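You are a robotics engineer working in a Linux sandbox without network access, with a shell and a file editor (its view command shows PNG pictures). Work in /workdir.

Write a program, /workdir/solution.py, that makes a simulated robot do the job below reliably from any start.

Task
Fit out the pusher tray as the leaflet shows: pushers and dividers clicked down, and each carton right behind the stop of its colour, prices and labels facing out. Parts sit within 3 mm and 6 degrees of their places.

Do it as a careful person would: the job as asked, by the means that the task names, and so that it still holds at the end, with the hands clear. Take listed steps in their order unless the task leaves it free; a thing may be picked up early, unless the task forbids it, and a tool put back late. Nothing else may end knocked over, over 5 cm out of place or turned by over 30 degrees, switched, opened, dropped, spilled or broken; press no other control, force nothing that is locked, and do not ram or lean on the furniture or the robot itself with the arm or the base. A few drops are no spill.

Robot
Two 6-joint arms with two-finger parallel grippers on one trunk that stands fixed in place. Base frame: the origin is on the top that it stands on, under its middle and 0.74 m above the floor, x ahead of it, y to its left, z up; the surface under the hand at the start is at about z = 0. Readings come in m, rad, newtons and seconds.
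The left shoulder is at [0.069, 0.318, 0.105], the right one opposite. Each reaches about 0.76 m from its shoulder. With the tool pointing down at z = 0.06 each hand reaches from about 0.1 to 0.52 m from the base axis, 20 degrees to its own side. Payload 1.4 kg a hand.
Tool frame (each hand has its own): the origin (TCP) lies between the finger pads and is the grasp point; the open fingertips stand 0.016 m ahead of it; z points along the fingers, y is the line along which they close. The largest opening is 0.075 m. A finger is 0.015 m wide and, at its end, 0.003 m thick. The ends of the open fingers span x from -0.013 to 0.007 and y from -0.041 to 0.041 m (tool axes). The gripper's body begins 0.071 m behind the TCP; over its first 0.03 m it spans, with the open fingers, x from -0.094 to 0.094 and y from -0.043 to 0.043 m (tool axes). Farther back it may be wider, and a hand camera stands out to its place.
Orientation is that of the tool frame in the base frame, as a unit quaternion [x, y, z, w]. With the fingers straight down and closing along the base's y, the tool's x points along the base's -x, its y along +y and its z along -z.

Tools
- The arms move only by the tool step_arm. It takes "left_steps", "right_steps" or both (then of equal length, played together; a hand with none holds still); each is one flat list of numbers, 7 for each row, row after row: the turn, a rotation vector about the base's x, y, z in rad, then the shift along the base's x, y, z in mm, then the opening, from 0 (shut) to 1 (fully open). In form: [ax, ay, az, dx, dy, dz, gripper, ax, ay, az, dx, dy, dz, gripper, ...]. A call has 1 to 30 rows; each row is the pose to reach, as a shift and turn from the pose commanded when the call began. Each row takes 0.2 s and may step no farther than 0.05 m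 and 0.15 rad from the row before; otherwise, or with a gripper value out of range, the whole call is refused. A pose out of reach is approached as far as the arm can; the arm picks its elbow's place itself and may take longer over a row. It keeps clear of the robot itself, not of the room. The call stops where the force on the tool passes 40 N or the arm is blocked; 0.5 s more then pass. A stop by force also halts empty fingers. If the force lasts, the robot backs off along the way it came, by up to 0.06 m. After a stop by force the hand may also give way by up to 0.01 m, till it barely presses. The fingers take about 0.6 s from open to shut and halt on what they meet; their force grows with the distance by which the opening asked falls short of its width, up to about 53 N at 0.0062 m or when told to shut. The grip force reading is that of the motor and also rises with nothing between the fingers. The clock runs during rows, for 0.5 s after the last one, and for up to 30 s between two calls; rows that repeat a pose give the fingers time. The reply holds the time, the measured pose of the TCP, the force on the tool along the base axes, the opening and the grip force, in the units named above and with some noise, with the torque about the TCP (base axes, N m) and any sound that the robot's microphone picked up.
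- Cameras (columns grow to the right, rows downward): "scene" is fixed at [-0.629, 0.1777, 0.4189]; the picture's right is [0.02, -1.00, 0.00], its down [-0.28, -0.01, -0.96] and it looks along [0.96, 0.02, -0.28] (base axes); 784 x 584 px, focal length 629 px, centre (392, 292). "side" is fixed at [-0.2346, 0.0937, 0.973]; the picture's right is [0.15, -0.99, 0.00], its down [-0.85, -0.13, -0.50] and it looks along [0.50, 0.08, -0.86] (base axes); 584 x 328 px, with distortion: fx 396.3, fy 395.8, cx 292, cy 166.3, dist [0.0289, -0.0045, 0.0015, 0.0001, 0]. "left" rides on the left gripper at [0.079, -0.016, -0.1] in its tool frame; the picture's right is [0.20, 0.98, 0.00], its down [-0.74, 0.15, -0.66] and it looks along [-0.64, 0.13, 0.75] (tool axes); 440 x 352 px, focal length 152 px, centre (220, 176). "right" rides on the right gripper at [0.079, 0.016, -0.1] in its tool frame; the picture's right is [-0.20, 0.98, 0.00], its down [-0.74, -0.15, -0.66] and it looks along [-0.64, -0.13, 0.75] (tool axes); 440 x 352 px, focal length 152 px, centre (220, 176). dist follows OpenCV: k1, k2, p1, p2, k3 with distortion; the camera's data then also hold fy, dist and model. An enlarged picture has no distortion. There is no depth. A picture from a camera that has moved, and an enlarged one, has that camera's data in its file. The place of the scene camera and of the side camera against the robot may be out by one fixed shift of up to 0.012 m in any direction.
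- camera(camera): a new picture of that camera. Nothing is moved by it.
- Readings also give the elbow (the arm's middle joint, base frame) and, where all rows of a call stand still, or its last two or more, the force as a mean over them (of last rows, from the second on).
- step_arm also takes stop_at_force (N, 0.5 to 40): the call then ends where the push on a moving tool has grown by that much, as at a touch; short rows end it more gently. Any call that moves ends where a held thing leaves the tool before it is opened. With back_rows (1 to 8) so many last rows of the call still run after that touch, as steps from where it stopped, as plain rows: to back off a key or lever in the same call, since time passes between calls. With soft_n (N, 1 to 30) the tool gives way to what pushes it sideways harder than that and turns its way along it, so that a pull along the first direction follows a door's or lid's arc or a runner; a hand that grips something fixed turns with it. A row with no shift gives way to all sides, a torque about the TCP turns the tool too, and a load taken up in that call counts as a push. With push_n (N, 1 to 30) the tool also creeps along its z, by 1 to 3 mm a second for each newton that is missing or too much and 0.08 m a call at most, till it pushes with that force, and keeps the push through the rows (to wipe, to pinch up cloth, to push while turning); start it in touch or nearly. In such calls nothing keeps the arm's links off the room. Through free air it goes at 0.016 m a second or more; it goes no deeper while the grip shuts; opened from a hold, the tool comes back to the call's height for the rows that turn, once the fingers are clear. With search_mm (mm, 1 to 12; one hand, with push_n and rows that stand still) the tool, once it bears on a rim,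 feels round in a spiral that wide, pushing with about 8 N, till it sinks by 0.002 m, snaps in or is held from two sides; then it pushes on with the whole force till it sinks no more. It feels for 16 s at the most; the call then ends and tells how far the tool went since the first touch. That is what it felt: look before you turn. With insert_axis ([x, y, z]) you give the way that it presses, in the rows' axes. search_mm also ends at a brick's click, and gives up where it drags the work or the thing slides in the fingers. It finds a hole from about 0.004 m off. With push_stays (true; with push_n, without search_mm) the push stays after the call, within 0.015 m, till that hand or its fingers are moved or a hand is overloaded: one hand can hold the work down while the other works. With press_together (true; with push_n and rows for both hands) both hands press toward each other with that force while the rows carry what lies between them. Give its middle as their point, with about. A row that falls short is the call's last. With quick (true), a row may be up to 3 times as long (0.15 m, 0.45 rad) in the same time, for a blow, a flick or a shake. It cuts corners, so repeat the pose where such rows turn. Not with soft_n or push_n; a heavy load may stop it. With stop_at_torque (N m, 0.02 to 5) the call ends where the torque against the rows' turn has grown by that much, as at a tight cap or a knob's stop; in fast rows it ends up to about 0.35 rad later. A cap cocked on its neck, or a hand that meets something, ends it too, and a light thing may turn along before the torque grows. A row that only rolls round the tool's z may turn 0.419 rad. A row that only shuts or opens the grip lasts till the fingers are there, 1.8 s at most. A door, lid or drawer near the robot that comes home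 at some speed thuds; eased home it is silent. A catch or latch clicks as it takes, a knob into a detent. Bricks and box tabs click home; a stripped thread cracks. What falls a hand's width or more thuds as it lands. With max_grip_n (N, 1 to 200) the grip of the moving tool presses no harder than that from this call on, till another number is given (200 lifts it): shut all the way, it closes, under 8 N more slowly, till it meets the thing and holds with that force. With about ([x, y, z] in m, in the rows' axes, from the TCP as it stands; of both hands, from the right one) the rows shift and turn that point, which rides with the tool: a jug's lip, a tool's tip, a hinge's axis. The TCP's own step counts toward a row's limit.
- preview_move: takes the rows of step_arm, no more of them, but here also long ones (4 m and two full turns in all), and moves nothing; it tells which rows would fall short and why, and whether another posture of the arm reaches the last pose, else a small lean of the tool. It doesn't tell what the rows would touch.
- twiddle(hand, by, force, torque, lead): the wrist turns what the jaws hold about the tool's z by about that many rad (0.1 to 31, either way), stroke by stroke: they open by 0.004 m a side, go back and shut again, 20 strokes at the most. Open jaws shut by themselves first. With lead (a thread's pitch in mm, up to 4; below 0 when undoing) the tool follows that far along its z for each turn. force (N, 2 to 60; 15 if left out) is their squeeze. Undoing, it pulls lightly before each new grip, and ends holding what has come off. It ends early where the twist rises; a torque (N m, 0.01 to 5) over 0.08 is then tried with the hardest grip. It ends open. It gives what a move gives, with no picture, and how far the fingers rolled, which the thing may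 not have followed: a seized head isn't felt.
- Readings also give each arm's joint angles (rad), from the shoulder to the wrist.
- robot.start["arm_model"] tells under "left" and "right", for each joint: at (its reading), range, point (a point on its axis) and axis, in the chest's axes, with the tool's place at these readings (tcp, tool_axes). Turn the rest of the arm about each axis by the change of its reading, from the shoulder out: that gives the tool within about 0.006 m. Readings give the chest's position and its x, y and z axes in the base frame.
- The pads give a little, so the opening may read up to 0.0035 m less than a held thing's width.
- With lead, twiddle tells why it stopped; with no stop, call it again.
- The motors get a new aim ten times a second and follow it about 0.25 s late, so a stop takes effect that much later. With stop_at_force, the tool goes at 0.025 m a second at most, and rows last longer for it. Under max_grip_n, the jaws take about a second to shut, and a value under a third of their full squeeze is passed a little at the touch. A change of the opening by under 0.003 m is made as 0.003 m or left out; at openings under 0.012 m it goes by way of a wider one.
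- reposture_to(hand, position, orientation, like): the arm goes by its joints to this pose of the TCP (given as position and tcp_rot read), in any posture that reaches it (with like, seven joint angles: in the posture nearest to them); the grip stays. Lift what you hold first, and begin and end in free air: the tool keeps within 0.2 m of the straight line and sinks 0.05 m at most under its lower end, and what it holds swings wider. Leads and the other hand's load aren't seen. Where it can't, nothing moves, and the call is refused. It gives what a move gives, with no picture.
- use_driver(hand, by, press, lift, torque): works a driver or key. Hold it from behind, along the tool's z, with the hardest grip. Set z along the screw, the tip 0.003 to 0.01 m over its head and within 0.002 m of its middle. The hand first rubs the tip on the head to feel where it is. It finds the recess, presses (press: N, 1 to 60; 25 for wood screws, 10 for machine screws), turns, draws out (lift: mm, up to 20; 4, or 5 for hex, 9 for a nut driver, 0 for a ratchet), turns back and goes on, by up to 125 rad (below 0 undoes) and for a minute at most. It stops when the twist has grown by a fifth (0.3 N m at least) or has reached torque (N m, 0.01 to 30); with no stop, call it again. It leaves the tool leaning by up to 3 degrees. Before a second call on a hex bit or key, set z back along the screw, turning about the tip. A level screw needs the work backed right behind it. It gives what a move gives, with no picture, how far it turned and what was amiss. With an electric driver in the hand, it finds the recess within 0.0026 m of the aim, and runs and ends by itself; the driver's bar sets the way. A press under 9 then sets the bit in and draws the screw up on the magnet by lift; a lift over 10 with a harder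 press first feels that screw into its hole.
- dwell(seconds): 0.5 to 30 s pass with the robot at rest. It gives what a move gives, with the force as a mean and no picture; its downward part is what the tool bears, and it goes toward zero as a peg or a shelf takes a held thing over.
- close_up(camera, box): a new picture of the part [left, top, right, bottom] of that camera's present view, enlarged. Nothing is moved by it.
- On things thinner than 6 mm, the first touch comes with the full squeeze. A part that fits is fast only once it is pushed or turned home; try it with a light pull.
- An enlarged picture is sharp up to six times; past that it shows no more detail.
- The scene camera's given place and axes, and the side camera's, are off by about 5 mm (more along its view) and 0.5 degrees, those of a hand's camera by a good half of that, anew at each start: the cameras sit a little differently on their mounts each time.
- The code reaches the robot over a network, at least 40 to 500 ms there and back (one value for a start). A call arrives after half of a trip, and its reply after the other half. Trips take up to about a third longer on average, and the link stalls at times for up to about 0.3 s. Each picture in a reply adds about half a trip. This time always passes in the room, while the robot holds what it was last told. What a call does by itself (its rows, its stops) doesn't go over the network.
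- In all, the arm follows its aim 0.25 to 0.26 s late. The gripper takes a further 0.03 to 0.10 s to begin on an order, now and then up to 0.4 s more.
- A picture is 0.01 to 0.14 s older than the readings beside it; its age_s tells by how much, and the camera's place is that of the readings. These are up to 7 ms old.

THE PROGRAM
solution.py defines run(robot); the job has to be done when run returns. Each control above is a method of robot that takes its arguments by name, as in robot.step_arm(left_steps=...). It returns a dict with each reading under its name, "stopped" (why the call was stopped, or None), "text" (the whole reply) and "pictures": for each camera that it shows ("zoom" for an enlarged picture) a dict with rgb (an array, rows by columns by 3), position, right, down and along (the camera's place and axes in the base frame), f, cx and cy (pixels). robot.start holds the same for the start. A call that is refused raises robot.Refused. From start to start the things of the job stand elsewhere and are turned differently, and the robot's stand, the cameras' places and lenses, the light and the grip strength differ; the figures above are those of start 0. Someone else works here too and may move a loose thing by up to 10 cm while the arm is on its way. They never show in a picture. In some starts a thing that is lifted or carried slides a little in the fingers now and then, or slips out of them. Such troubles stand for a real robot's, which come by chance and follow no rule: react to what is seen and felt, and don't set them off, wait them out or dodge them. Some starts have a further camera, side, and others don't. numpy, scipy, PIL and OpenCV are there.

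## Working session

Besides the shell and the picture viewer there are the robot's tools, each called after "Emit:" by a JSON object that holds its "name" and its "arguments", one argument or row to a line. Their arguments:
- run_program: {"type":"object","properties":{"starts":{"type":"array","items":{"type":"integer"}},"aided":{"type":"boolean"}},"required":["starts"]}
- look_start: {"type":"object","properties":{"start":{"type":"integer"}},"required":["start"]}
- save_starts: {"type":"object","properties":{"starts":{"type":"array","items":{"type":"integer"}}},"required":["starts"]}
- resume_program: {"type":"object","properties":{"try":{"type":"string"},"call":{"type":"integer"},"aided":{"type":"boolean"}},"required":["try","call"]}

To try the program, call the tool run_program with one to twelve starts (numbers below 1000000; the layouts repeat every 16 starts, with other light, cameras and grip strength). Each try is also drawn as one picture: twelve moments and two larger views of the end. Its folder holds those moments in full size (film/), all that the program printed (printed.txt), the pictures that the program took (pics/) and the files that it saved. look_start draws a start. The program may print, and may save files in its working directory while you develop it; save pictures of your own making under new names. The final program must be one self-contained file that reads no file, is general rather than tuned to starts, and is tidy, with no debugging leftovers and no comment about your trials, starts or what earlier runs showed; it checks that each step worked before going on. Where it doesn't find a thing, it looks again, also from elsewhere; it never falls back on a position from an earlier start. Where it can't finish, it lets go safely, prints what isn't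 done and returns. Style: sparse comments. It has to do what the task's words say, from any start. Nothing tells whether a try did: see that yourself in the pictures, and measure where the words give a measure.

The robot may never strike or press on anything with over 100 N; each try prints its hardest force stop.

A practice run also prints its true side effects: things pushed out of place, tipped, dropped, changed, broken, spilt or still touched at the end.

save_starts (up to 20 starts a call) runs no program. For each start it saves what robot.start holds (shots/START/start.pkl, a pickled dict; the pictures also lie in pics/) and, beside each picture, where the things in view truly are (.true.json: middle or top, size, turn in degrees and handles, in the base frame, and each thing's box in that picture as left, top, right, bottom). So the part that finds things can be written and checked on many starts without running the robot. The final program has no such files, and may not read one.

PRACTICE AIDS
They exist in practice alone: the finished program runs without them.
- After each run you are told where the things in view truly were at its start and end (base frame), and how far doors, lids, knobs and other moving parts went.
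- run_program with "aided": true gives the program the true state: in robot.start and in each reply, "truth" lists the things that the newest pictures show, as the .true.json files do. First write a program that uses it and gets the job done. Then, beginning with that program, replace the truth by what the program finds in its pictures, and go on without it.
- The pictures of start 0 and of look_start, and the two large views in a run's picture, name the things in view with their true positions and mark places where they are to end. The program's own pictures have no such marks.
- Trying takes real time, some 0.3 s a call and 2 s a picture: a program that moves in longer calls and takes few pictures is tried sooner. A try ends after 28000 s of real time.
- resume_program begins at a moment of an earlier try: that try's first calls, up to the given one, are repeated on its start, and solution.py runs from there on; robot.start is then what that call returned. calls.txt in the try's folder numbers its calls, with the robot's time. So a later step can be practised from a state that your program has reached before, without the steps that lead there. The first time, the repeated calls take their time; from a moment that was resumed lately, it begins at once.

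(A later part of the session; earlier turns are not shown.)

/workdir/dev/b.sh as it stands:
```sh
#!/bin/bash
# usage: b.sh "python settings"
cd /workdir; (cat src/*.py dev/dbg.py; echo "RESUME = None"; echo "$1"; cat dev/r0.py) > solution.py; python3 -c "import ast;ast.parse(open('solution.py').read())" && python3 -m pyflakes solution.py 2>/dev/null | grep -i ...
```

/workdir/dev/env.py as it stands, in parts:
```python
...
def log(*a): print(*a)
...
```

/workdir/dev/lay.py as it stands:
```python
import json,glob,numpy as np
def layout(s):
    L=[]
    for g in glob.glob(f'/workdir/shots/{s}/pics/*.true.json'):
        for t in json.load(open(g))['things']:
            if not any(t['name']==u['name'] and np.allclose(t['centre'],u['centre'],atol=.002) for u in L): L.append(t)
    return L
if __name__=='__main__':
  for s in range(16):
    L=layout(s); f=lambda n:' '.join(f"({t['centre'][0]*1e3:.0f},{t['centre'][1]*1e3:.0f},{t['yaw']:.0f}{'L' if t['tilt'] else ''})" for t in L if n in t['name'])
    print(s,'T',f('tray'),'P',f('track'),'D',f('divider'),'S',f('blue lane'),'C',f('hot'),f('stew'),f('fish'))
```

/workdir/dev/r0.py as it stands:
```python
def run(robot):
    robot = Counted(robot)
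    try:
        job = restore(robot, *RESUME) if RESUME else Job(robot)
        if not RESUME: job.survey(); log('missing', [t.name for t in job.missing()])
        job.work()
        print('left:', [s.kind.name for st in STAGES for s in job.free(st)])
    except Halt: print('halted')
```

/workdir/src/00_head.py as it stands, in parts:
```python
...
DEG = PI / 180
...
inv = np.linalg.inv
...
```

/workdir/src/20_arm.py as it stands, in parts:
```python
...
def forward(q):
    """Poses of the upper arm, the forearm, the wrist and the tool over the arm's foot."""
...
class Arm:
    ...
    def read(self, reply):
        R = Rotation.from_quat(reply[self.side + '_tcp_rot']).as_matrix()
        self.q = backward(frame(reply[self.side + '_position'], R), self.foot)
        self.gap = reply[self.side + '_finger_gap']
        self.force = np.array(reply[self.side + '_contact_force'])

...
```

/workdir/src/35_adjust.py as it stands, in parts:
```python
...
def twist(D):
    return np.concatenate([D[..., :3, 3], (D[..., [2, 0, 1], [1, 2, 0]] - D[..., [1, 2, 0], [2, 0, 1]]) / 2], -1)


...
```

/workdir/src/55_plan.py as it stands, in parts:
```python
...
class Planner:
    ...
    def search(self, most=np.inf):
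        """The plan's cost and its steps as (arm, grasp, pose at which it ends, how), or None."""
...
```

```bash
cd /workdir; cat > dev/t41.py <<'E'
exec(open('/workdir/dev/env.py').read()); np.set_printoptions(precision=2,suppress=True,linewidth=200)
import re
for d in sys.argv[1:]:
    rec={int(r[0]):r for r in np.loadtxt(d+'/rec.txt')}
    for l in open(d+'/log.txt'):
        m=re.search(r'c(\d+) +settle (\d)',l)
        if m:
            c,n=map(int,m.groups())
            for k in range(c-n,c+1):
                r=rec[k]; a,q=r[2:8],r[8:14]; dp=(forward(q)[3]-forward(a)[3])[:3,3]*1e3; cs,s=np.cos(a[0]),np.sin(a[0])
                print(k,(q-a)/DEG,np.array([cs*dp[0]+s*dp[1],cs*dp[1]-s*dp[0],dp[2]]),'r %.2f'%np.hypot(*forward(a)[3][:2,3]))
            print()
E
python3 dev/t41.py runs/021_start34 | head -52
```

```text
151 [ 0.08  0.26  1.07 -0.51 -0.11  0.03] [-1.89  1.07 -7.47] r 0.52
152 [-0.12  0.27 -1.44  0.8  -0.01 -0.07] [ 1.55 -1.14  4.44] r 0.52
153 [ 0.19  0.07  1.2  -0.52  0.25  0.21] [-2.09  1.08 -6.26] r 0.52

163 [-0.31 -0.09 -0.35  0.46 -0.42 -0.16] [-0.26 -1.    1.77] r 0.39

166 [ 0.06 -0.32 -0.35  0.06  0.11 -0.13] [ 1.66 -0.01  3.92] r 0.39
167 [ 0.02 -0.08  0.07  0.42  0.01  0.06] [-1.95  0.15 -0.28] r 0.39
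168 [ 0.05 -0.12  0.43 -0.39 -0.02  0.17] [-0.37  0.51 -1.08] r 0.39

172 [ 0.89  1.47  0.37 -2.    0.57  0.54] [ 6.06  4.77 -9.17] r 0.39
173 [ 0.13  0.85  0.34  0.66 -1.    0.06] [-4.71  3.78 -8.37] r 0.39
174 [-0.06  0.39  0.03  0.15 -0.22  0.01] [-0.98  0.21 -2.97] r 0.39

178 [ 0.12 -0.22  0.09 -0.07  0.31 -0.09] [-0.08 -0.13  1.2 ] r 0.39
179 [-0.16 -0.15  0.33 -0.15 -0.08 -0.02] [-1.06 -0.86 -0.7 ] r 0.39
180 [ 0.08  0.27 -0.4   0.22  0.01  0.11] [1.1  0.61 0.2 ] r 0.39

186 [-0.06 -0.01  0.32 -0.3  -0.09 -0.18] [-0.5  -0.21 -1.39] r 0.39

189 [-0.04 -0.16 -0.09 -0.08  0.1   0.09] [ 0.86 -0.54  1.67] r 0.39
190 [-0.08 -0.08 -0.18  0.27 -0.04  0.1 ] [-0.14 -0.36  1.17] r 0.39
191 [ 0.2  -0.06 -0.15  0.19 -0.02 -0.22] [0.03 1.34 0.97] r 0.39

195 [ 1.25  0.13  2.03  0.58 -0.14  1.54] [-11.38   9.47 -12.25] r 0.39
196 [-0.19  0.89  0.47  2.04 -0.87  0.01] [-11.27   1.27 -10.65] r 0.39
197 [ 0.21  0.73  0.51  0.55 -0.52  0.06] [-5.01  2.92 -8.25] r 0.39

201 [-0.12  0.11  0.08 -0.22 -0.13 -0.31] [ 0.19 -0.59 -0.99] r 0.39

207 [-0.17  0.04 -0.18  0.27 -0.21  0.08] [-0.2  -0.49  0.29] r 0.39

210 [ 0.35  0.07 -0.28 -0.04  0.29  0.27] [1.91 1.69 1.4 ] r 0.39
211 [-0.27 -0.27  0.35 -0.06 -0.32 -0.34] [-1.69 -1.11 -0.3 ] r 0.39
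212 [ 0.05 -0.06  0.07  0.04  0.28  0.15] [-0.49 -0.41  0.1 ] r 0.39

216 [-0.15  0.56  1.3  -2.13 -0.94 -1.21] [ 0.93  0.97 -8.7 ] r 0.39
217 [-0.39  0.6   0.23  0.42 -1.43 -0.16] [-3.17  1.37 -6.6 ] r 0.39
218 [-0.16  0.62  0.56  3.08 -1.03 -0.08] [-15.57   1.86 -11.  ] r 0.39

222 [ 0.12  0.7   0.4   0.69 -0.45 -0.2 ] [-5.23  2.   -7.83] r 0.39
223 [ 0.09  0.29  0.2   0.76 -0.43  0.45] [-3.83  2.09 -4.22] r 0.39
224 [-0.27  0.2   0.29 -2.15  0.41 -0.33] [ 6.26 -3.22  0.28] r 0.39

230 [ 0.06 -0.19 -0.09  0.55  0.09 -0.02] [-1.62  0.18  1.07] r 0.39

233 [ 0.1  -0.03 -0.4   0.16 -0.07  0.23] [1.72 1.04 2.13] r 0.39
234 [-0.01 -0.21  0.39 -0.23  0.26  0.09] [-1.01 -0.71 -0.27] r 0.39
235 [ 0.03  0.24 -0.1   0.11  0.11 -0.03] [-0.1  -0.13 -1.07] r 0.39

239 [ 0.71  1.52 -0.04 -2.22 -0.57  0.2 ] [ 8.8   6.65 -6.98] r 0.39
240 [ 0.15  0.66  0.23  0.51 -1.04  0.17] [-3.04  4.03 -6.99] r 0.39
```

```bash
cd /workdir; cat > dev/t42.py <<'E'
exec(open('/workdir/dev/env.py').read()); np.set_printoptions(precision=2,suppress=True,linewidth=200)
def jac(q):
    T=forward(q)[3]; A=np.kron(np.eye(2),T[:3,:3])
    return A@np.array([twist(inv(T)@forward(q+d)[3]) for d in 1e-5*np.eye(6)]).T/1e-5
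for d in sys.argv[1:]:
    R=np.loadtxt(d+'/rec.txt'); R=R[R[:,1]==1]
    tau=np.array([jac(r[8:14]).T@r[14:20] for r in R]); dq=R[:,2:8]-R[:,8:14]
    ok=(np.abs(dq).max(1)<.2)&(np.linalg.norm(R[:,14:17],axis=1)>float(os.environ.get('F',3)))
    print(d,ok.sum())
    for j in range(6):
        x,y=dq[ok,j],-tau[ok,j]; print('  ',j,'K %.1f'%(x@y/(x@x)),'Kinv %.1f'%(y@y/(x@y)),'corr %.2f'%np.corrcoef(x,y)[0,1],'rms dq %.2f'%(x.std()/DEG))
E
python3 dev/t42.py runs/021_start34 runs/021_start32
```

```text
runs/021_start34 37
   0 K 22.2 Kinv 211.4 corr 0.35 rms dq 0.42
   1 K -17.5 Kinv -319.2 corr -0.36 rms dq 0.97
   2 K 42.5 Kinv 82.9 corr 0.76 rms dq 1.38
   3 K -5.0 Kinv -418.8 corr -0.10 rms dq 1.10
   4 K 1.2 Kinv 275.8 corr 0.08 rms dq 0.80
   5 K 1.1 Kinv 67.1 corr 0.14 rms dq 0.96
runs/021_start32 34
   0 K 25.8 Kinv 152.2 corr 0.43 rms dq 0.30
   1 K 15.0 Kinv 359.3 corr 0.04 rms dq 0.92
   2 K 37.6 Kinv 133.7 corr 0.53 rms dq 1.23
   3 K 9.0 Kinv 280.0 corr -0.02 rms dq 0.81
   4 K 3.6 Kinv 44.6 corr 0.26 rms dq 0.62
   5 K 9.5 Kinv 15.4 corr 0.79 rms dq 0.75
```

```bash
cd /workdir; cat src/47_find.py
```

```text
class Evidence:
    """What the shots say fills each cell over the table, leaving out what known things explain."""

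    CELL = np.array([0.005, 0.005, 0.008])

    def __init__(self, shots, known, area):
        low, high = area.min(0)[:2] - 0.14, area.max(0)[:2] + 0.14
        self.origin = np.r_[low, 0.004]
        self.size = np.r_[np.ceil((high - low) / self.CELL[:2]), 13].astype(int)
        self.P = P = np.float32(self.origin + np.indices(self.size).reshape(3, -1).T * self.CELL)
        self.inside = (cKDTree(area[:, :2]).query(P[::13, :2])[0] < 0.075).reshape(self.size[:2])
        self.votes = np.zeros((len(STUFF), len(P)), np.float32)
        for shot in shots:
            C, scene = shot.C, known + shot.robot()
            X = place(np.float32(inv(C)), P)
            far = np.linalg.norm(X, axis=1)
            left = (far < 0.65) & (C[2, 3] - P[:, 2] > 0.33 * far)
            for pic in shot.pictures[::-1]:
                i = np.flatnonzero(left)
                i = i[pic.shows(X[i], 1)]
                left[i] = False
                grid = np.stack(np.meshgrid(*(np.arange(2, n, 4) for n in pic.size)), -1)
                depth, rgb = cast(scene, C[:3, 3], pic.ray(grid.reshape(-1, 2)) @ C[:3, :3].T)
                depth = cv2.erode(depth.reshape(grid.shape[:2]), np.ones((3, 3)))
                expected = cv2.dilate(classify(rgb).reshape(depth.shape), np.ones((3, 3)))
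                u, v = pic.pixel(X[i]).astype(int).T
                stuff, cell = pic.stuff[v, u], (v // 4, u // 4)
                bare = (stuff == STUFF['table']) | (stuff == STUFF['dark']) & (stuff == expected[cell])
                new = (far[i] < depth[cell] + 0.005) & (bare | (stuff != expected[cell]))
                stuff[bare] = STUFF['table']
                self.votes[stuff[new], i[new]] += np.minimum(1, pic.f / far[i[new]] / 900)
        for T, shape in known:
            self.explain(T, shape)

    def explain(self, T, shape):
        X = place(inv(T), self.P)
        i = np.flatnonzero(np.linalg.norm(X - shape.middle, axis=1) < shape.radius + 0.02)
        self.votes[:, i[shape.distance(X[i]) < min(0.002 + 0.04 * shape.radius, 0.015)]] = 0

    def field(self, kind):
        E = (self.votes[kind.stuff].sum(0) - 1.5 * self.votes[STUFF['table']]) / (self.votes.sum(0) + 0.3)
        return E.reshape(self.size)

    def support(self, kind, T):
        cells = np.round((place(T, kind.shape.points) - self.origin) / self.CELL).astype(int).clip(0, self.size - 1)
        return self.field(kind)[tuple(cells.T)].mean()

    def guesses(self, kind, count, yaws=np.arange(0, 360, 5) * DEG):
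        """The poses in which the kind's shape matches the cells best."""
        pad = int(kind.shape.radius / self.CELL[0]) + 6
        E = np.pad(self.field(kind), ((pad, pad), (pad, pad), (0, 0)))
        strides, found = np.array(E.strides) // E.itemsize, []
        for R, on, off in kind.templates:
            level = int(on[np.linalg.norm(on[:, :2], axis=1).argmin(), 2] / self.CELL[2])
            cells = np.argwhere(cv2.dilate(E[..., level].copy(), np.ones((3, 3))) * np.pad(self.inside, pad) > 0.2)
            for yaw in yaws if len(cells) else []:
                a, b = (np.take(E, (cells @ strides[:2])[:, None] + (np.round(
                    (place(turn(z=yaw), P) - (0, 0, 0.004)) / self.CELL).astype(int) @ strides)) for P in (on, off))
                score = a.mean(1) - np.maximum(1.1 * b, 0.15 * b).mean(1)
                for k in np.argsort(-score)[:150]:
                    if score[k] > 0:
                        found.append((score[k], *self.origin[:2] + (cells[k] - pad) * self.CELL[:2], yaw, R))
        guesses, places = [], []
        for score, x, y, yaw, R in sorted(found, key=lambda f: -f[0])[:5000]:
            T = flat(x, y, yaw) @ R
            near = [S for S, at in zip(guesses, places) if np.hypot(x - at[0], y - at[1]) < 0.07]
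            if len(near) < 4 and all(kind.distance(T, S) > 0.014 + 0.05 * kind.shape.radius for S in near):
                guesses.append(T)
                places.append((x, y))
                if len(guesses) == count:
                    break
        return guesses


class Match:
    """A guess of where a thing rests, fitted to the shots that show it best."""

    def __init__(self, kind, T, shots, others, reach=8, most=4):
        shape = kind.shape
        P = place(T, shape.points[::len(shape.points) // 50 + 1])
        worth = [np.minimum(shot.detail(P, others)[2], 1200).mean() for shot in shots]
        shots = [shots[i] for i in np.argsort(worth)[::-1][:most] if worth[i] > max(60, 0.4 * max(worth))]
        views = [[v for v in shot.views(others) if v[0].shows(place(inv(v[1]), P)).any()] for shot in shots]
        prior = belief(T, 1.5 * reach * MM, 1.2 * MM, 0.4 * DEG, 1.5 * reach * MM / shape.radius)
        T = Fit([v for some in views for v in some], shape, T, prior, np.geomspace(reach, 2, 5), 11).T
        prior = belief(T, 2.5 * MM, 2 * MM, 0.5 * DEG, 1 * DEG)
        self.fits = {shot: Fit(some, shape, T, prior, (3, 2, 1.3, 0.8)) for shot, some in zip(shots, views)}
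        self.kind, self.T = kind, kind.settled(T)
        self.seen = sum(fit.seen for fit in self.fits.values())
        self.score = sum(fit.hits for fit in self.fits.values()) / (self.seen + 10)


def facing(kind, T, shots, others):
    """The flip of a pose that fits the print on the thing best, and by how much."""
    P, normals, printed = kind.marks
    merit = np.array([0.0 if F[2, 2] > 0 else -2.0 for F in kind.flips])
    for shot in shots:
        if np.linalg.norm(shot.C[:3, 3] - T[:3, 3]) < 0.45 and shot.wide.shows(place(inv(shot.C), T[:3, 3])):
            for k, F in enumerate(kind.flips):
                X = place(T @ F, P)
                slant = (unit(shot.C[:3, 3] - X) * (normals @ (T @ F)[:3, :3].T)).sum(1)
                best, uv, fine = shot.detail(X, others)
                weight = (fine * slant / 300 - 0.4).clip(0, 1)
                i = np.flatnonzero(weight)
                stuff = np.array([pic.stuff for pic in shot.pictures])[(best[i], *uv[i].astype(int).T[::-1])]
                merit[k] -= 0.2 * weight[i] @ ((stuff != kind.stuff[0]) != printed[i])
    order = np.argsort(-merit)
    return kind.flips[order[0]], merit[order[0]] - merit[order[1]]
```

```bash
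cd /workdir; wc -l src/*.py dev/dbg.py dev/r0.py dev/b.sh; cat src/00_head.py src/10_solids.py src/12_parts.py src/14_robot.py
```

```text
   104 src/00_head.py
    73 src/10_solids.py
    59 src/12_parts.py
    21 src/14_robot.py
   192 src/20_arm.py
   200 src/30_fit.py
    71 src/35_adjust.py
    99 src/40_space.py
   120 src/42_kinds.py
    67 src/45_shot.py
   110 src/47_find.py
   115 src/50_world.py
   248 src/52_survey.py
   212 src/55_plan.py
   348 src/60_job.py
    58 dev/dbg.py
     8 dev/r0.py
     3 dev/b.sh
  2108 total
"""Fits out the pusher tray: pushers, dividers, lane stops, then cartons."""
import heapq
import itertools
from functools import cached_property, lru_cache

import cv2
import numpy as np
from scipy.linalg import block_diag
from scipy.sparse.csgraph import dijkstra
from scipy.spatial import ConvexHull, cKDTree
from scipy.spatial.distance import cdist
from scipy.spatial.transform import Rotation

PI = np.pi
MM = 0.001
DEG = PI / 180
UP = np.array([0.0, 0.0, 1.0])
inv = np.linalg.inv


class Trouble(Exception):
    """A step did not work out; the caller may look again and retry."""


class NoWay(Trouble):
    """No collision-free route was found; nothing has moved."""


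# ---------------------------------------------------------------- frames

def rotm(w):
    return cv2.Rodrigues(np.asarray(w, float))[0]


def rotv(R):
    return Rotation.from_matrix(R).as_rotvec()


def frame(p=(0, 0, 0), R=None):
    T = np.eye(4)
    T[:3, 3] = p
    if R is not None:
        T[:3, :3] = R
    return T


def shift(x=0.0, y=0.0, z=0.0):
    return frame((x, y, z))


def turn(x=0.0, y=0.0, z=0.0):
    return frame(R=rotm((x, y, z)))


def flat(x, y, yaw, z=0.0):
    return frame((x, y, z), rotm((0, 0, yaw)))


def place(T, P):
    return np.asarray(P) @ T[:3, :3].T + T[:3, 3]


def carried(poses, P):
    return P @ poses[..., :3, :3].swapaxes(-1, -2) + poses[..., None, :3, 3]


def shifted(poses, d):
    poses = poses + np.zeros(np.shape(d)[:-1] + (1, 1))
    poses[..., :3, 3] += d
    return poses


def nudge(d):
    return frame(d[:3], rotm(d[3:]))


def offset(A, B):
    """Shift and turn that lead from A to B, in A's axes."""
    D = inv(A) @ B
    return np.r_[D[:3, 3], rotv(D[:3, :3])]


def apart(A, B):
    d = offset(A, B)
    return np.linalg.norm(d[:3]), np.linalg.norm(d[3:])


def blend(A, B, t):
    w = rotv(B[:3, :3] @ A[:3, :3].T)
    return frame(A[:3, 3] + t * (B[:3, 3] - A[:3, 3]), rotm(t * w) @ A[:3, :3])


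def yaw_of(T):
    return np.arctan2(-T[0, 1], T[1, 1])


def wrap(a, period=2 * PI):
    return (a + period / 2) % period - period / 2


def unit(v):
    return v / (np.linalg.norm(v, axis=-1, keepdims=True) + 1e-12)


# ---------------------------------------------------------------- shapes

TABLE = (205, 185, 135)
RAIL, BLACK, GREY, DARK, PALE = (175, 175, 168), (50, 48, 45), (140, 142, 137), (95, 96, 92), (215, 208, 185)
WOOD, PAPER = (175, 115, 55), (245, 232, 205)
PAINT = {'red': (205, 45, 30), 'green': (35, 135, 50), 'blue': (40, 90, 165)}


class Solid:
    """A convex piece (corners in mm) with rounded edges and a colour."""

    def __init__(self, corners, bevel=0.0, rgb=BLACK):
        self.corners = np.array(corners, float) * MM
        self.bevel, self.rgb = bevel * MM, rgb
        planes = ConvexHull(self.corners).equations
        self.planes = planes[np.unique(np.round(planes * (1, 1, 1, 100), 3) + 0.0, axis=0, return_index=True)[1]]

    def edges(self):
        """Rows of: both ends (on the rounding's axis), both faces' normals, radius."""
        on = np.abs(self.corners @ self.planes[:, :3].T + self.planes[:, 3]) < 1e-6
        for i, j in itertools.combinations(range(len(self.planes)), 2):
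            ends = self.corners[on[:, i] & on[:, j]]
            if len(ends) < 2 or np.linalg.norm(ends[0] - ends[-1]) < 1.5 * MM:
                continue
            m, n = self.planes[i, :3], self.planes[j, :3]
            sink = self.bevel * (m + n) / (1 + m @ n)
            trim = self.bevel * unit(ends[-1] - ends[0])
            if m @ n < 0.7:
                yield np.r_[ends[0] - sink + trim, ends[-1] - sink - trim, m, n, self.bevel]


def box(x0, x1, y0, y1, z0, z1, bevel=0.0, rgb=BLACK):
    return Solid(list(itertools.product((x0, x1), (y0, y1), (z0, z1))), bevel, rgb)


def prism(radius, z0, z1):
    return Solid([(radius * np.cos(a), radius * np.sin(a), z) for a in np.arange(8) * PI / 4 for z in (z0, z1)])


class Shape:
    def __init__(self, solids, grain=0.01):
        self.solids, self.grain = solids, grain
        most = max(len(s.planes) for s in solids)
        self.planes = np.array([np.resize(s.planes, (most, 4)) for s in solids], np.float32)
        self.rgb = np.array([s.rgb for s in solids], float)
        self.edges = np.array([e for s in solids for e in s.edges()])
        self.corners = np.vstack([s.corners for s in solids])
        self.half = np.ptp(self.corners, axis=0).astype(np.float32) / 2
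        self.middle = self.corners.min(0).astype(np.float32) + self.half
        self.radius = np.linalg.norm(self.corners - self.middle, axis=1).max()

    def distance(self, P):
        """How far points are from the shape (a lower bound outside, negative inside)."""
        d = np.asarray(P, np.float32) @ self.planes[..., :3].transpose(1, 2, 0) + self.planes[..., 3].T[:, None]
        return d.max(0).min(1)

    def skin(self, step):
        """Points all over the surface."""
        points = []
        for s in self.solids:
            for tri in s.corners[ConvexHull(s.corners).simplices]:
                n = int(np.ceil(np.linalg.norm(tri - tri[[1, 2, 0]], axis=1).max() / step * 1.5))
                w = np.array([(i, j, n - i - j) for i in range(n + 1) for j in range(n + 1 - i)]) / n
                points.append(w @ tri)
        P = np.vstack([self.corners] + points)
        P = P[self.distance(P) > -0.3 * MM]
        return P[np.unique(np.round(P / step), axis=0, return_index=True)[1]]

    @cached_property
    def points(self):
        return self.skin(self.grain).astype(np.float32)


WIDTH = {'red': 44, 'green': 52, 'blue': 60}
LANES = ('red', 'green', 'blue')
FLOOR = 12.3
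POCKETS = (-0.078, 0.0, 0.078)


def lane_places():
    """Where the dividers and the middles of the lanes lie across the tray (mm)."""
    walls = np.cumsum([0] + [WIDTH[c] + 8.3 for c in LANES])
    walls -= walls[-1] / 2
    return walls, (walls[1:] + walls[:-1]) / 2


def tray_shape():
    walls, lanes = lane_places()
    notches = sorted([(x, 3.9) for x in walls] + [(x, 13) for x in lanes])
    xs = [-104.5] + [x + s * w / 2 for x, w in notches for s in (-1, 1)] + [104.5]
    solids = [box(-106, 106, -100, 92, 0.5, FLOOR, 2, BLACK), box(-104.5, 104.5, -98, -93.1, FLOOR, 26, 1, RAIL)]
    for x0, x1 in zip(xs[::2], xs[1::2]):
        solids += [box(x0, x1, s * 80.3, s * 88.3, FLOOR, 22, 1, RAIL) for s in (-1, 1)]
    for x0, x1 in zip([-104.5, *(walls[1:] - 3.5)], [*(walls[:-1] + 3.5), 104.5]):
        solids.append(box(x0, x1, -93.1, -88.3, FLOOR, 26, 1, RAIL))
    return Shape(solids)


def pusher_shape():
    return Shape([box(-14, 14, -79.3, 79.3, 0, 10, 1.5, GREY), box(-6, 6, -87, -79.3, 0, 10, 1.5, GREY),
                  box(-6, 6, 79.3, 87, 0, 10, 1.5, GREY), box(-12.3, 12.3, 56, 76.5, 10, 34, 4, GREY),
                  box(-18.6, 18.6, 35.8, 39.5, 11, 70, 1.2, DARK), box(-8, 8, 39.5, 50, 11, 30, 1.2, DARK)])


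def divider_shape():
    arc = [(75 + 12 * np.cos(a), 40 + 12 * np.sin(a)) for a in np.linspace(0, PI / 2, 4)] + [(87, 0)]
    plate = Solid([(x, s * y, z) for x in (-1.5, 1.5) for y, z in arc for s in (-1, 1)], 0.5, PALE)
    return Shape([plate, box(-7, 7, -79.3, 79.3, 0, 6, 1, RAIL)])


TRAY, PUSHER, DIVIDER = tray_shape(), pusher_shape(), divider_shape()
STOPS = {c: Shape([box(-w / 2, w / 2, -2, 2, 0, 44, 1, PAINT[c])]) for c, w in WIDTH.items()}
CARTONS = {c: Shape([box(-w / 2, w / 2, -15, 15, 0, 96, 0.5, PAINT[c])]) for c, w in WIDTH.items()}


def holder_shape():
    pockets = [box(x - w / 2 - 3, x + w / 2 + 3, s * 2.6, s * 5.6, 12, 24, 0.5, WOOD)
               for x, w in ((-78, 52), (0, 60), (78, 44)) for s in (-1, 1)]
    return Shape([box(-120, 120, -30, 30, 0, 12, 1.5, WOOD)] + pockets)


def wedge(x0, x1, section, rgb=BLACK):
    return Shape([Solid([(x, y, z) for x in (x0, x1) for y, z in section], 0, rgb)], 0.02)


HOLDER = holder_shape()
LEAFLET = wedge(-210, 210, ((-76, 2), (74, 262), (74, 2)), PAPER)
LEAFLET_BULK = wedge(-222, 222, ((-84, 0), (74, 274), (190, 274), (190, 0)))
LEAFLET_ZONE = wedge(-370, 260, ((155, 0), (310, 275), (450, 275), (450, 0)))
WALL = Shape([box(-1500, 1500, 425, 600, 0, 1500)])


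def finger_shape(s):
    def slab(z0, x0, y0, z1, x1, y1):
        return Solid([(x, s * y, z) for z, xs, ys in ((z0, x0, y0), (z1, x1, y1)) for x in (xs, 7) for y in (0, ys)])
    return Shape([slab(16, -11, 3, -10, -30, 6), slab(-10, -30, 6, -52, -80, 23), slab(-48, -100, 24, -72, -100, 24)], 0.007)


def fingers(T, gap):
    return [(shifted(T, T[..., :3, 1] * np.expand_dims(s * gap / 2, -1)), FINGERS[s]) for s in (-1, 1)]


FINGERS = {s: finger_shape(s) for s in (-1, 1)}
PALM = Shape([box(-92, 14, -44, 44, -100, -60), box(-78, -10, -34, 34, -170, -100)], 0.016)
CAMERA = Shape([box(-16, 22, -19, 19, -24, 12), box(-95, -16, -20, 20, -34, -6)], 0.012)
LINKS = [Shape([box(-33, 33, -38, 38, -35, 200), box(-36, 36, -50, 50, 200, 300)], 0.03),
         Shape([box(-95, 35, -50, 50, -35, 55), box(-92, -28, -36, 36, 55, 278)], 0.03),
         Shape([box(-92, 35, -38, 38, -32, 108)], 0.025)]
ARM_FOOT = Shape([prism(48, 0, 70), box(-42, 42, -104, 104, 0, 6)])
MAST = [(np.eye(4), Shape([prism(56, 0, 42), prism(46, 42, 90)])),
        (shift(z=0.09) @ turn(y=-0.37), Shape([prism(32, 0, 720)]))]
```

```bash
cd /workdir; cat src/20_arm.py; cat dev/dbg.py dev/r0.py dev/b.sh dev/sub.py
```

```text
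# ---------------------------------------------------------------- arms

SHOULDER, UPPER, FORE, WRIST, BEND = (0.02, 0.1052), 0.264, 0.2522, 0.074, 0.2403
TOOL = np.array([0.044, 0.0, 0.1663])
LOW = np.array([-2.57, -1.5, 0.1, -1.535, 0.1, -2.06])
HIGH = np.array([2.57, 2.0, 3.0, 1.535, 3.04, 2.06])
STICTION = np.array([0.7, 1.1, 1.3, -1.5, 1.2, 1.1]) * DEG
OPEN = 0.075


def spin(axis, a):
    R = np.zeros(np.shape(a) + (3, 3))
    i, j = (axis + 1) % 3, (axis + 2) % 3
    R[..., axis, axis] = 1
    R[..., i, i] = R[..., j, j] = np.cos(a)
    R[..., j, i] = np.sin(a)
    R[..., i, j] = -R[..., j, i]
    return R


def forward(q):
    """Poses of the upper arm, the forearm, the wrist and the tool over the arm's foot."""
    lean = np.cumsum(q[..., 1:4], -1)
    spans = np.stack([np.sin(lean - (0, BEND, 0)), np.cos(lean - (0, BEND, 0))], -1) * [[UPPER], [FORE], [WRIST]]
    r, z = np.moveaxis(np.cumsum(np.concatenate([0 * spans[..., :1, :] + SHOULDER, spans], -2), -2), -1, 0)
    T = np.zeros(q.shape[:-1] + (4, 4, 4))
    T[..., :3, :3, :3] = spin(2, q[..., :1]) @ spin(1, lean)
    T[..., 3, :3, :3] = T[..., 2, :3, :3] @ spin(0, q[..., 4] - PI / 2) @ spin(2, q[..., 5])
    T[..., 3] = np.stack([r * np.cos(q[..., :1]), r * np.sin(q[..., :1]), z, 1 + 0 * z], -1)
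    T[..., 3, :3, 3] += T[..., 3, :3, :3] @ TOOL
    return np.moveaxis(T, -3, 0)


def backward(T, foot):
    """Joint angles for tool poses; out of reach the elbow comes out straight."""
    w = T[..., :3, 3] - TOOL[0] * T[..., :3, 0] - TOOL[2] * T[..., :3, 2] - foot
    heading = np.arctan2(w[..., 1], w[..., 0])
    c, s = np.cos(heading), np.sin(heading)
    across = [c * T[..., 1, i] - s * T[..., 0, i] for i in range(3)]
    lean = np.arctan2(c * T[..., 0, 2] + s * T[..., 1, 2], T[..., 2, 2]) % (2 * PI)
    r = np.hypot(w[..., 0], w[..., 1]) - SHOULDER[0] - WRIST * np.sin(lean)
    z = w[..., 2] - SHOULDER[1] - WRIST * np.cos(lean)
    elbow = np.arccos(((r * r + z * z - UPPER ** 2 - FORE ** 2) / (2 * UPPER * FORE)).clip(-1, 1))
    shoulder = np.arctan2(r, z) - np.arctan2(FORE * np.sin(elbow), UPPER + FORE * np.cos(elbow))
    return np.stack([heading, shoulder, elbow + BEND, lean - shoulder - elbow - BEND,
                     np.arccos(across[2].clip(-1, 1)), np.arctan2(across[0], across[1])], -1)


def slack(q):
    """How far the joints are from their limits and from a straight elbow."""
    return np.minimum(np.minimum(q - LOW, HIGH - q).min(-1), 0.5 * (q[..., 2] - BEND - 0.3))


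def camera_pose(data):
    R = np.array([data['right'], data['down'], data['along']], float).T
    return frame(data['position'], Rotation.from_matrix(R).as_matrix())


class Arm:
    """One arm. Joint angles are as the motors read them; poses are true ones, as far as the trim knows.

    The trim holds six joint offsets, four sags, the camera's offset and the foot's shift."""

    def __init__(self, robot, side):
        self.robot, self.side = robot, side
        self.foot = np.array([0.06, 0.3 if side == 'left' else -0.3, 0.0])
        self.trim, self.tables = np.zeros(19), []
        self.opening, self.squeeze, self.load, self.snapped = OPEN, 200, None, False
        self.read(robot.start)
        self.aim = self.q
        self.mount = inv(self.tool()) @ camera_pose(robot.start['pictures'][side])

    def read(self, reply):
        R = Rotation.from_quat(reply[self.side + '_tcp_rot']).as_matrix()
        self.q = backward(frame(reply[self.side + '_position'], R), self.foot)
        self.gap = reply[self.side + '_finger_gap']
        self.force = np.array(reply[self.side + '_contact_force'])

    def error(self, q, trim):
        lean = np.sin(np.cumsum(q[..., 1:4], -1) - (0, BEND, 0)) * (0.5, 0.3, 0.12)
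        weight = np.concatenate([0 * q[..., :1], np.cumsum(lean[..., ::-1], -1)[..., ::-1],
                                 -0.1 * np.cos(q[..., 4:5]), 0 * q[..., :1]], -1)
        return trim[:6] + weight * np.r_[0, trim[6:10], 0]

    def chain(self, q, trim=None):
        trim = self.trim if trim is None else trim
        return frame(self.foot + trim[16:]) @ forward(q + self.error(q, trim))

    def tool(self, q=None):
        return self.chain(self.q if q is None else q)[3]

    def camera(self, q, trim=None):
        trim = self.trim if trim is None else trim
        return self.chain(q, trim)[3] @ self.mount @ nudge(trim[10:16])

    def hand(self, T, gap):
        return fingers(T, gap) + [(T, PALM), (T @ frame(self.mount[:3, 3]), CAMERA)]

    def body(self, q, gap):
        """The arm as [(pose, shape)]: the hand's four pieces, then the links."""
        *links, T = self.chain(q)
        return self.hand(T, gap) + list(zip(links, LINKS))

    def joints(self, T):
        q = backward(T, self.foot + self.trim[16:])
        return q - self.error(q - self.trim[:6], self.trim)

    def leaning(self, T, pivot):
        """Joint angles for tool poses, tilted outward about the pivot as far as the wrist needs."""
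        for _ in range(4):
            q = self.joints(T)
            excess = np.maximum(q[..., 3] - 1.47, 0.2 * (BEND + 0.5 - q[..., 2]))
            tilt = np.zeros(T.shape) + np.eye(4)
            tilt[..., :3, :3] = spin(2, q[..., 0]) @ spin(1, -excess.clip(0, 0.12)) @ spin(2, -q[..., 0])
            T = shifted(tilt @ shifted(T, -pivot), pivot)
        return self.joints(T)

    def send(self, path, opening=None, squeeze=None, **options):
        """Plays joint angles as rows, one each."""
        self.opening = self.opening if opening is None else opening
        if squeeze not in (None, self.squeeze):
            self.squeeze = options['max_grip_n'] = squeeze
        path = np.clip(path, LOW, HIGH)
        for i in range(0, len(path), 30):
            A, *poses = forward(np.array([self.aim, *path[i:i + 30]]))[3]
            rows = [np.r_[rotv(T[:3, :3] @ A[:3, :3].T), (T - A)[:3, 3] / MM, self.opening / OPEN] for T in poses]
            reply = self.robot.step_arm(**{self.side + '_steps': np.ravel(rows).tolist()}, **options)
            self.read(reply)
            self.snapped |= 'snap' in reply['text'] or 'click' in reply['text']
            short = reply['stopped'] or 'out of reach' in reply['text']
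            self.aim = self.q if short else path[i:i + 30][-1]
            log_reply(self, reply)  #D
            if short:
                raise Trouble(f'the {self.side} arm did not get to the end of its move')
        return reply

    def steps(self, q, start=None, stride=0.04):
        """Joint angles from the aim to q, finely enough for rows."""
        start = self.aim if start is None else start
        T = forward(np.linspace(start, q, 9))[3]
        n = 8 * max(max(np.divide(apart(A, B), (stride, 3 * stride))) for A, B in zip(T, T[1:]))
        return list(np.linspace(start, q, int(n) + 2)[1:])

    def move(self, waypoints, **options):
        path = [self.aim]
        for q in waypoints:
            path += self.steps(q, path[-1]) + [q]
        self.send(path[1:], **options)

    def part(self, opening):
        """Takes the strain off the joints and opens the fingers."""
        self.send(self.steps(self.q) + [self.q] * 2)
        self.send([self.aim] * 4, opening)

    def holds(self, grasp):
        return max(grasp.width - 6 * MM, 0.9 * MM) < self.gap < grasp.width + 6 * MM

    @staticmethod
    def dithered(path, first, last):
        """The path with a shake on it, which frees the joints from their friction."""
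        size = np.linspace(first, last, len(path)) * np.resize([1, 1, -1, -1], len(path))
        return list(np.array(path) + size[:, None] * STICTION) + [path[-1]] * 2

    def settle(self, T, within=1.2 * MM, tries=3):
        """Comes to rest at a pose nearby, in free air."""
        q = self.joints(T)
        for n in range(tries):
            self.send(self.steps(q, stride=0.02) + self.dithered([q] * 22, 1.5, 0.6))
            self.aim = self.q
            if np.less(apart(T, self.tool()), (within, 6 * within)).all():
                break
        log('   settle', n, offset(T, self.tool()) * U)  #D

    def creep(self, T, lead=0.0, stride=0.0015):
        """Goes straight and slowly to a pose; lead is added to the joints' aim."""
        A, B = self.tool(self.aim), self.tool(self.joints(T) + lead)
        n = int(max(np.divide(apart(A, B), (stride, 5 * stride)))) + 4
        self.send(self.dithered(self.joints(np.array([blend(A, B, t) for t in np.linspace(0, 1, n)])), 1.05, 1.05))

    def creep_to(self, T, within=1.5 * MM):
        """Creeps, and once or twice more for what the arm has lagged."""
        for n in range(3):
            self.creep(T, (self.aim - self.q) * (n > 0))
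            log('   creep', (self.tool() - T)[:3, 3] * 1e3, offset(T, self.tool())[3:] / DEG, 'lag', (self.tool() - self.tool(self.aim))[:3, 3] * 1e3, self.force)  #D
            if apart(T, self.tool())[0] < within:
                return
            if apart(self.tool(self.aim), self.tool())[0] > 0.013:
                break
        if apart(T, self.tool())[0] > 0.007:
            raise Trouble(f'something is in the way of the {self.side} hand')


import pickle, time, os, json
np.set_printoptions(linewidth=200, suppress=True, precision=1)
U = np.array([1e3] * 3 + [1 / DEG] * 3)
T0 = time.time(); CALLS = [0]; TROUBLES = [0]; MAXTROUBLE = 99; STOP = [lambda job: False]
class Halt(Exception): pass
def log(*a):
    with open('log.txt', 'a') as f: print('%4d c%d' % (time.time() - T0, CALLS[0]), *a, file=f)
def log_reply(arm, reply):
    with open('rec.txt', 'a') as f: print(CALLS[0], int(arm.side == 'left'), *np.round(np.r_[arm.aim, arm.q, arm.force, reply[arm.side + '_wrist_torque']], 5), file=f)
    extra = ' '.join(l for l in reply['text'].split('\n') if not l.startswith(tuple(k for k in reply if k != 'text') + ('chest', 'left_', 'right_')))
    if reply['stopped'] or extra.strip() or 'short' in reply['text']: log('   reply', arm.side, arm.force, reply['stopped'], extra[:400])
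def show(steps):
    return ' '.join('%s[%s w%.0f t%.0f]%s'%(a.side[0],','.join('%.0f'%v for v in g.G[:3,3]*1e3),g.width*1e3,np.arccos(-g.G[2,2])/DEG,h if isinstance(h,str) else '') for a,g,X,h in steps)
def keep(name, shot, fit):
    os.makedirs('fits', exist_ok=True); ims = []
    for p in shot.pictures:
        im = cv2.resize(p.rgb.clip(0, 255).astype('u1'), (550, 440), interpolation=cv2.INTER_CUBIC); k = 550 / p.size[0]
        for e in fit.edges:
            if e.pic is p:
                for u, d, w, sc in zip(e.found - e.miss[:, None] * e.normal, e.miss, e.clear, e.scale):
                    cv2.circle(im, tuple(np.round((u * k - .5) * 8).astype(int)), 9, (0, 255, 0) if abs(d) < np.hypot(.8, .00035 * sc) and w > 0 else (255, 0, 0), -1, cv2.LINE_AA, 3)
        ims.append(im)
    cv2.imwrite('fits/%04d_%s.jpg' % (CALLS[0], name), np.hstack(ims)[..., ::-1])
def halt(job):
    TROUBLES[0] += 1
    if TROUBLES[0] > MAXTROUBLE: raise Halt()
class Counted:
    def __init__(s, r): s.r, s.start, s.Refused = r, r.start, r.Refused
    def __getattr__(s, n):
        def f(**k):
            CALLS[0] += 1; o = getattr(s.r, n)(**k)
            if n == 'camera' and o.get('truth'):
                with open('truth.jsonl', 'a') as g: print(json.dumps([CALLS[0], [{a: b for a, b in t.items() if a in ('name', 'centre', 'yaw', 'tilt')} for t in o['truth']]]), file=g)
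            return o
        return f
def singles(robot):
    D = {k: v for k, v in globals().items() if isinstance(v, (type, Kind, Shape)) and getattr(v, '__module__', '') == Kind.__module__}
    for c in LANES: D.update({'sk' + c: STOP_KINDS[c], 'ck' + c: CARTON_KINDS[c], 's' + c: STOPS[c], 'c' + c: CARTONS[c]})
    for i, st in enumerate(STAGES):
        for j, s in enumerate(st): D['seat%d%d' % (i, j)] = s
    D['robot'] = robot; return D
def dump(obj, robot, f):
    ids = {id(v): k for k, v in singles(robot).items()}
    class P(pickle.Pickler):
        def persistent_id(s, o): return 'none' if isinstance(o, Picture) else ids.get(id(o))
    P(open(f, 'wb')).dump(obj)
def undump(f, robot):
    D = {**singles(robot), 'none': None}
    class Q(pickle.Unpickler):
        def persistent_load(s, k): return D[k]
    return Q(open(f, 'rb')).load()
def checkpoint(job):
    os.makedirs('ck', exist_ok=True); L, job.lookouts = job.lookouts, None
    dump(job, job.robot, 'ck/%d.pkl' % CALLS[0]); job.lookouts = L; log('CK')
    if STOP[0](job): raise Halt()
def restore(robot, run, call):
    import glob
    job = undump(glob.glob('/workdir/runs/%s_*/ck/%d.pkl' % (run, call))[0], robot); job.lookouts = {a: lookouts(a) for a in job.arms}; CALLS[0] = call; return job
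def run(robot):
    robot = Counted(robot)
    try:
        job = restore(robot, *RESUME) if RESUME else Job(robot)
        if not RESUME: job.survey(); log('missing', [t.name for t in job.missing()])
        job.work()
        print('left:', [s.kind.name for st in STAGES for s in job.free(st)])
    except Halt: print('halted')
#!/bin/bash
# usage: b.sh "python settings"
cd /workdir; (cat src/*.py dev/dbg.py; echo "RESUME = None"; echo "$1"; cat dev/r0.py) > solution.py; python3 -c "import ast;ast.parse(open('solution.py').read())" && python3 -m pyflakes solution.py 2>/dev/null | grep -i "undefined" ; wc -l solution.py
def sub(f,a,b,n=1):
    f='/workdir/src/'+f if not f.startswith('/') else f
    s=open(f).read(); assert s.count(a)>=1,(f,a); open(f,'w').write(s.replace(a,b) if n==0 else s.replace(a,b,n))
```

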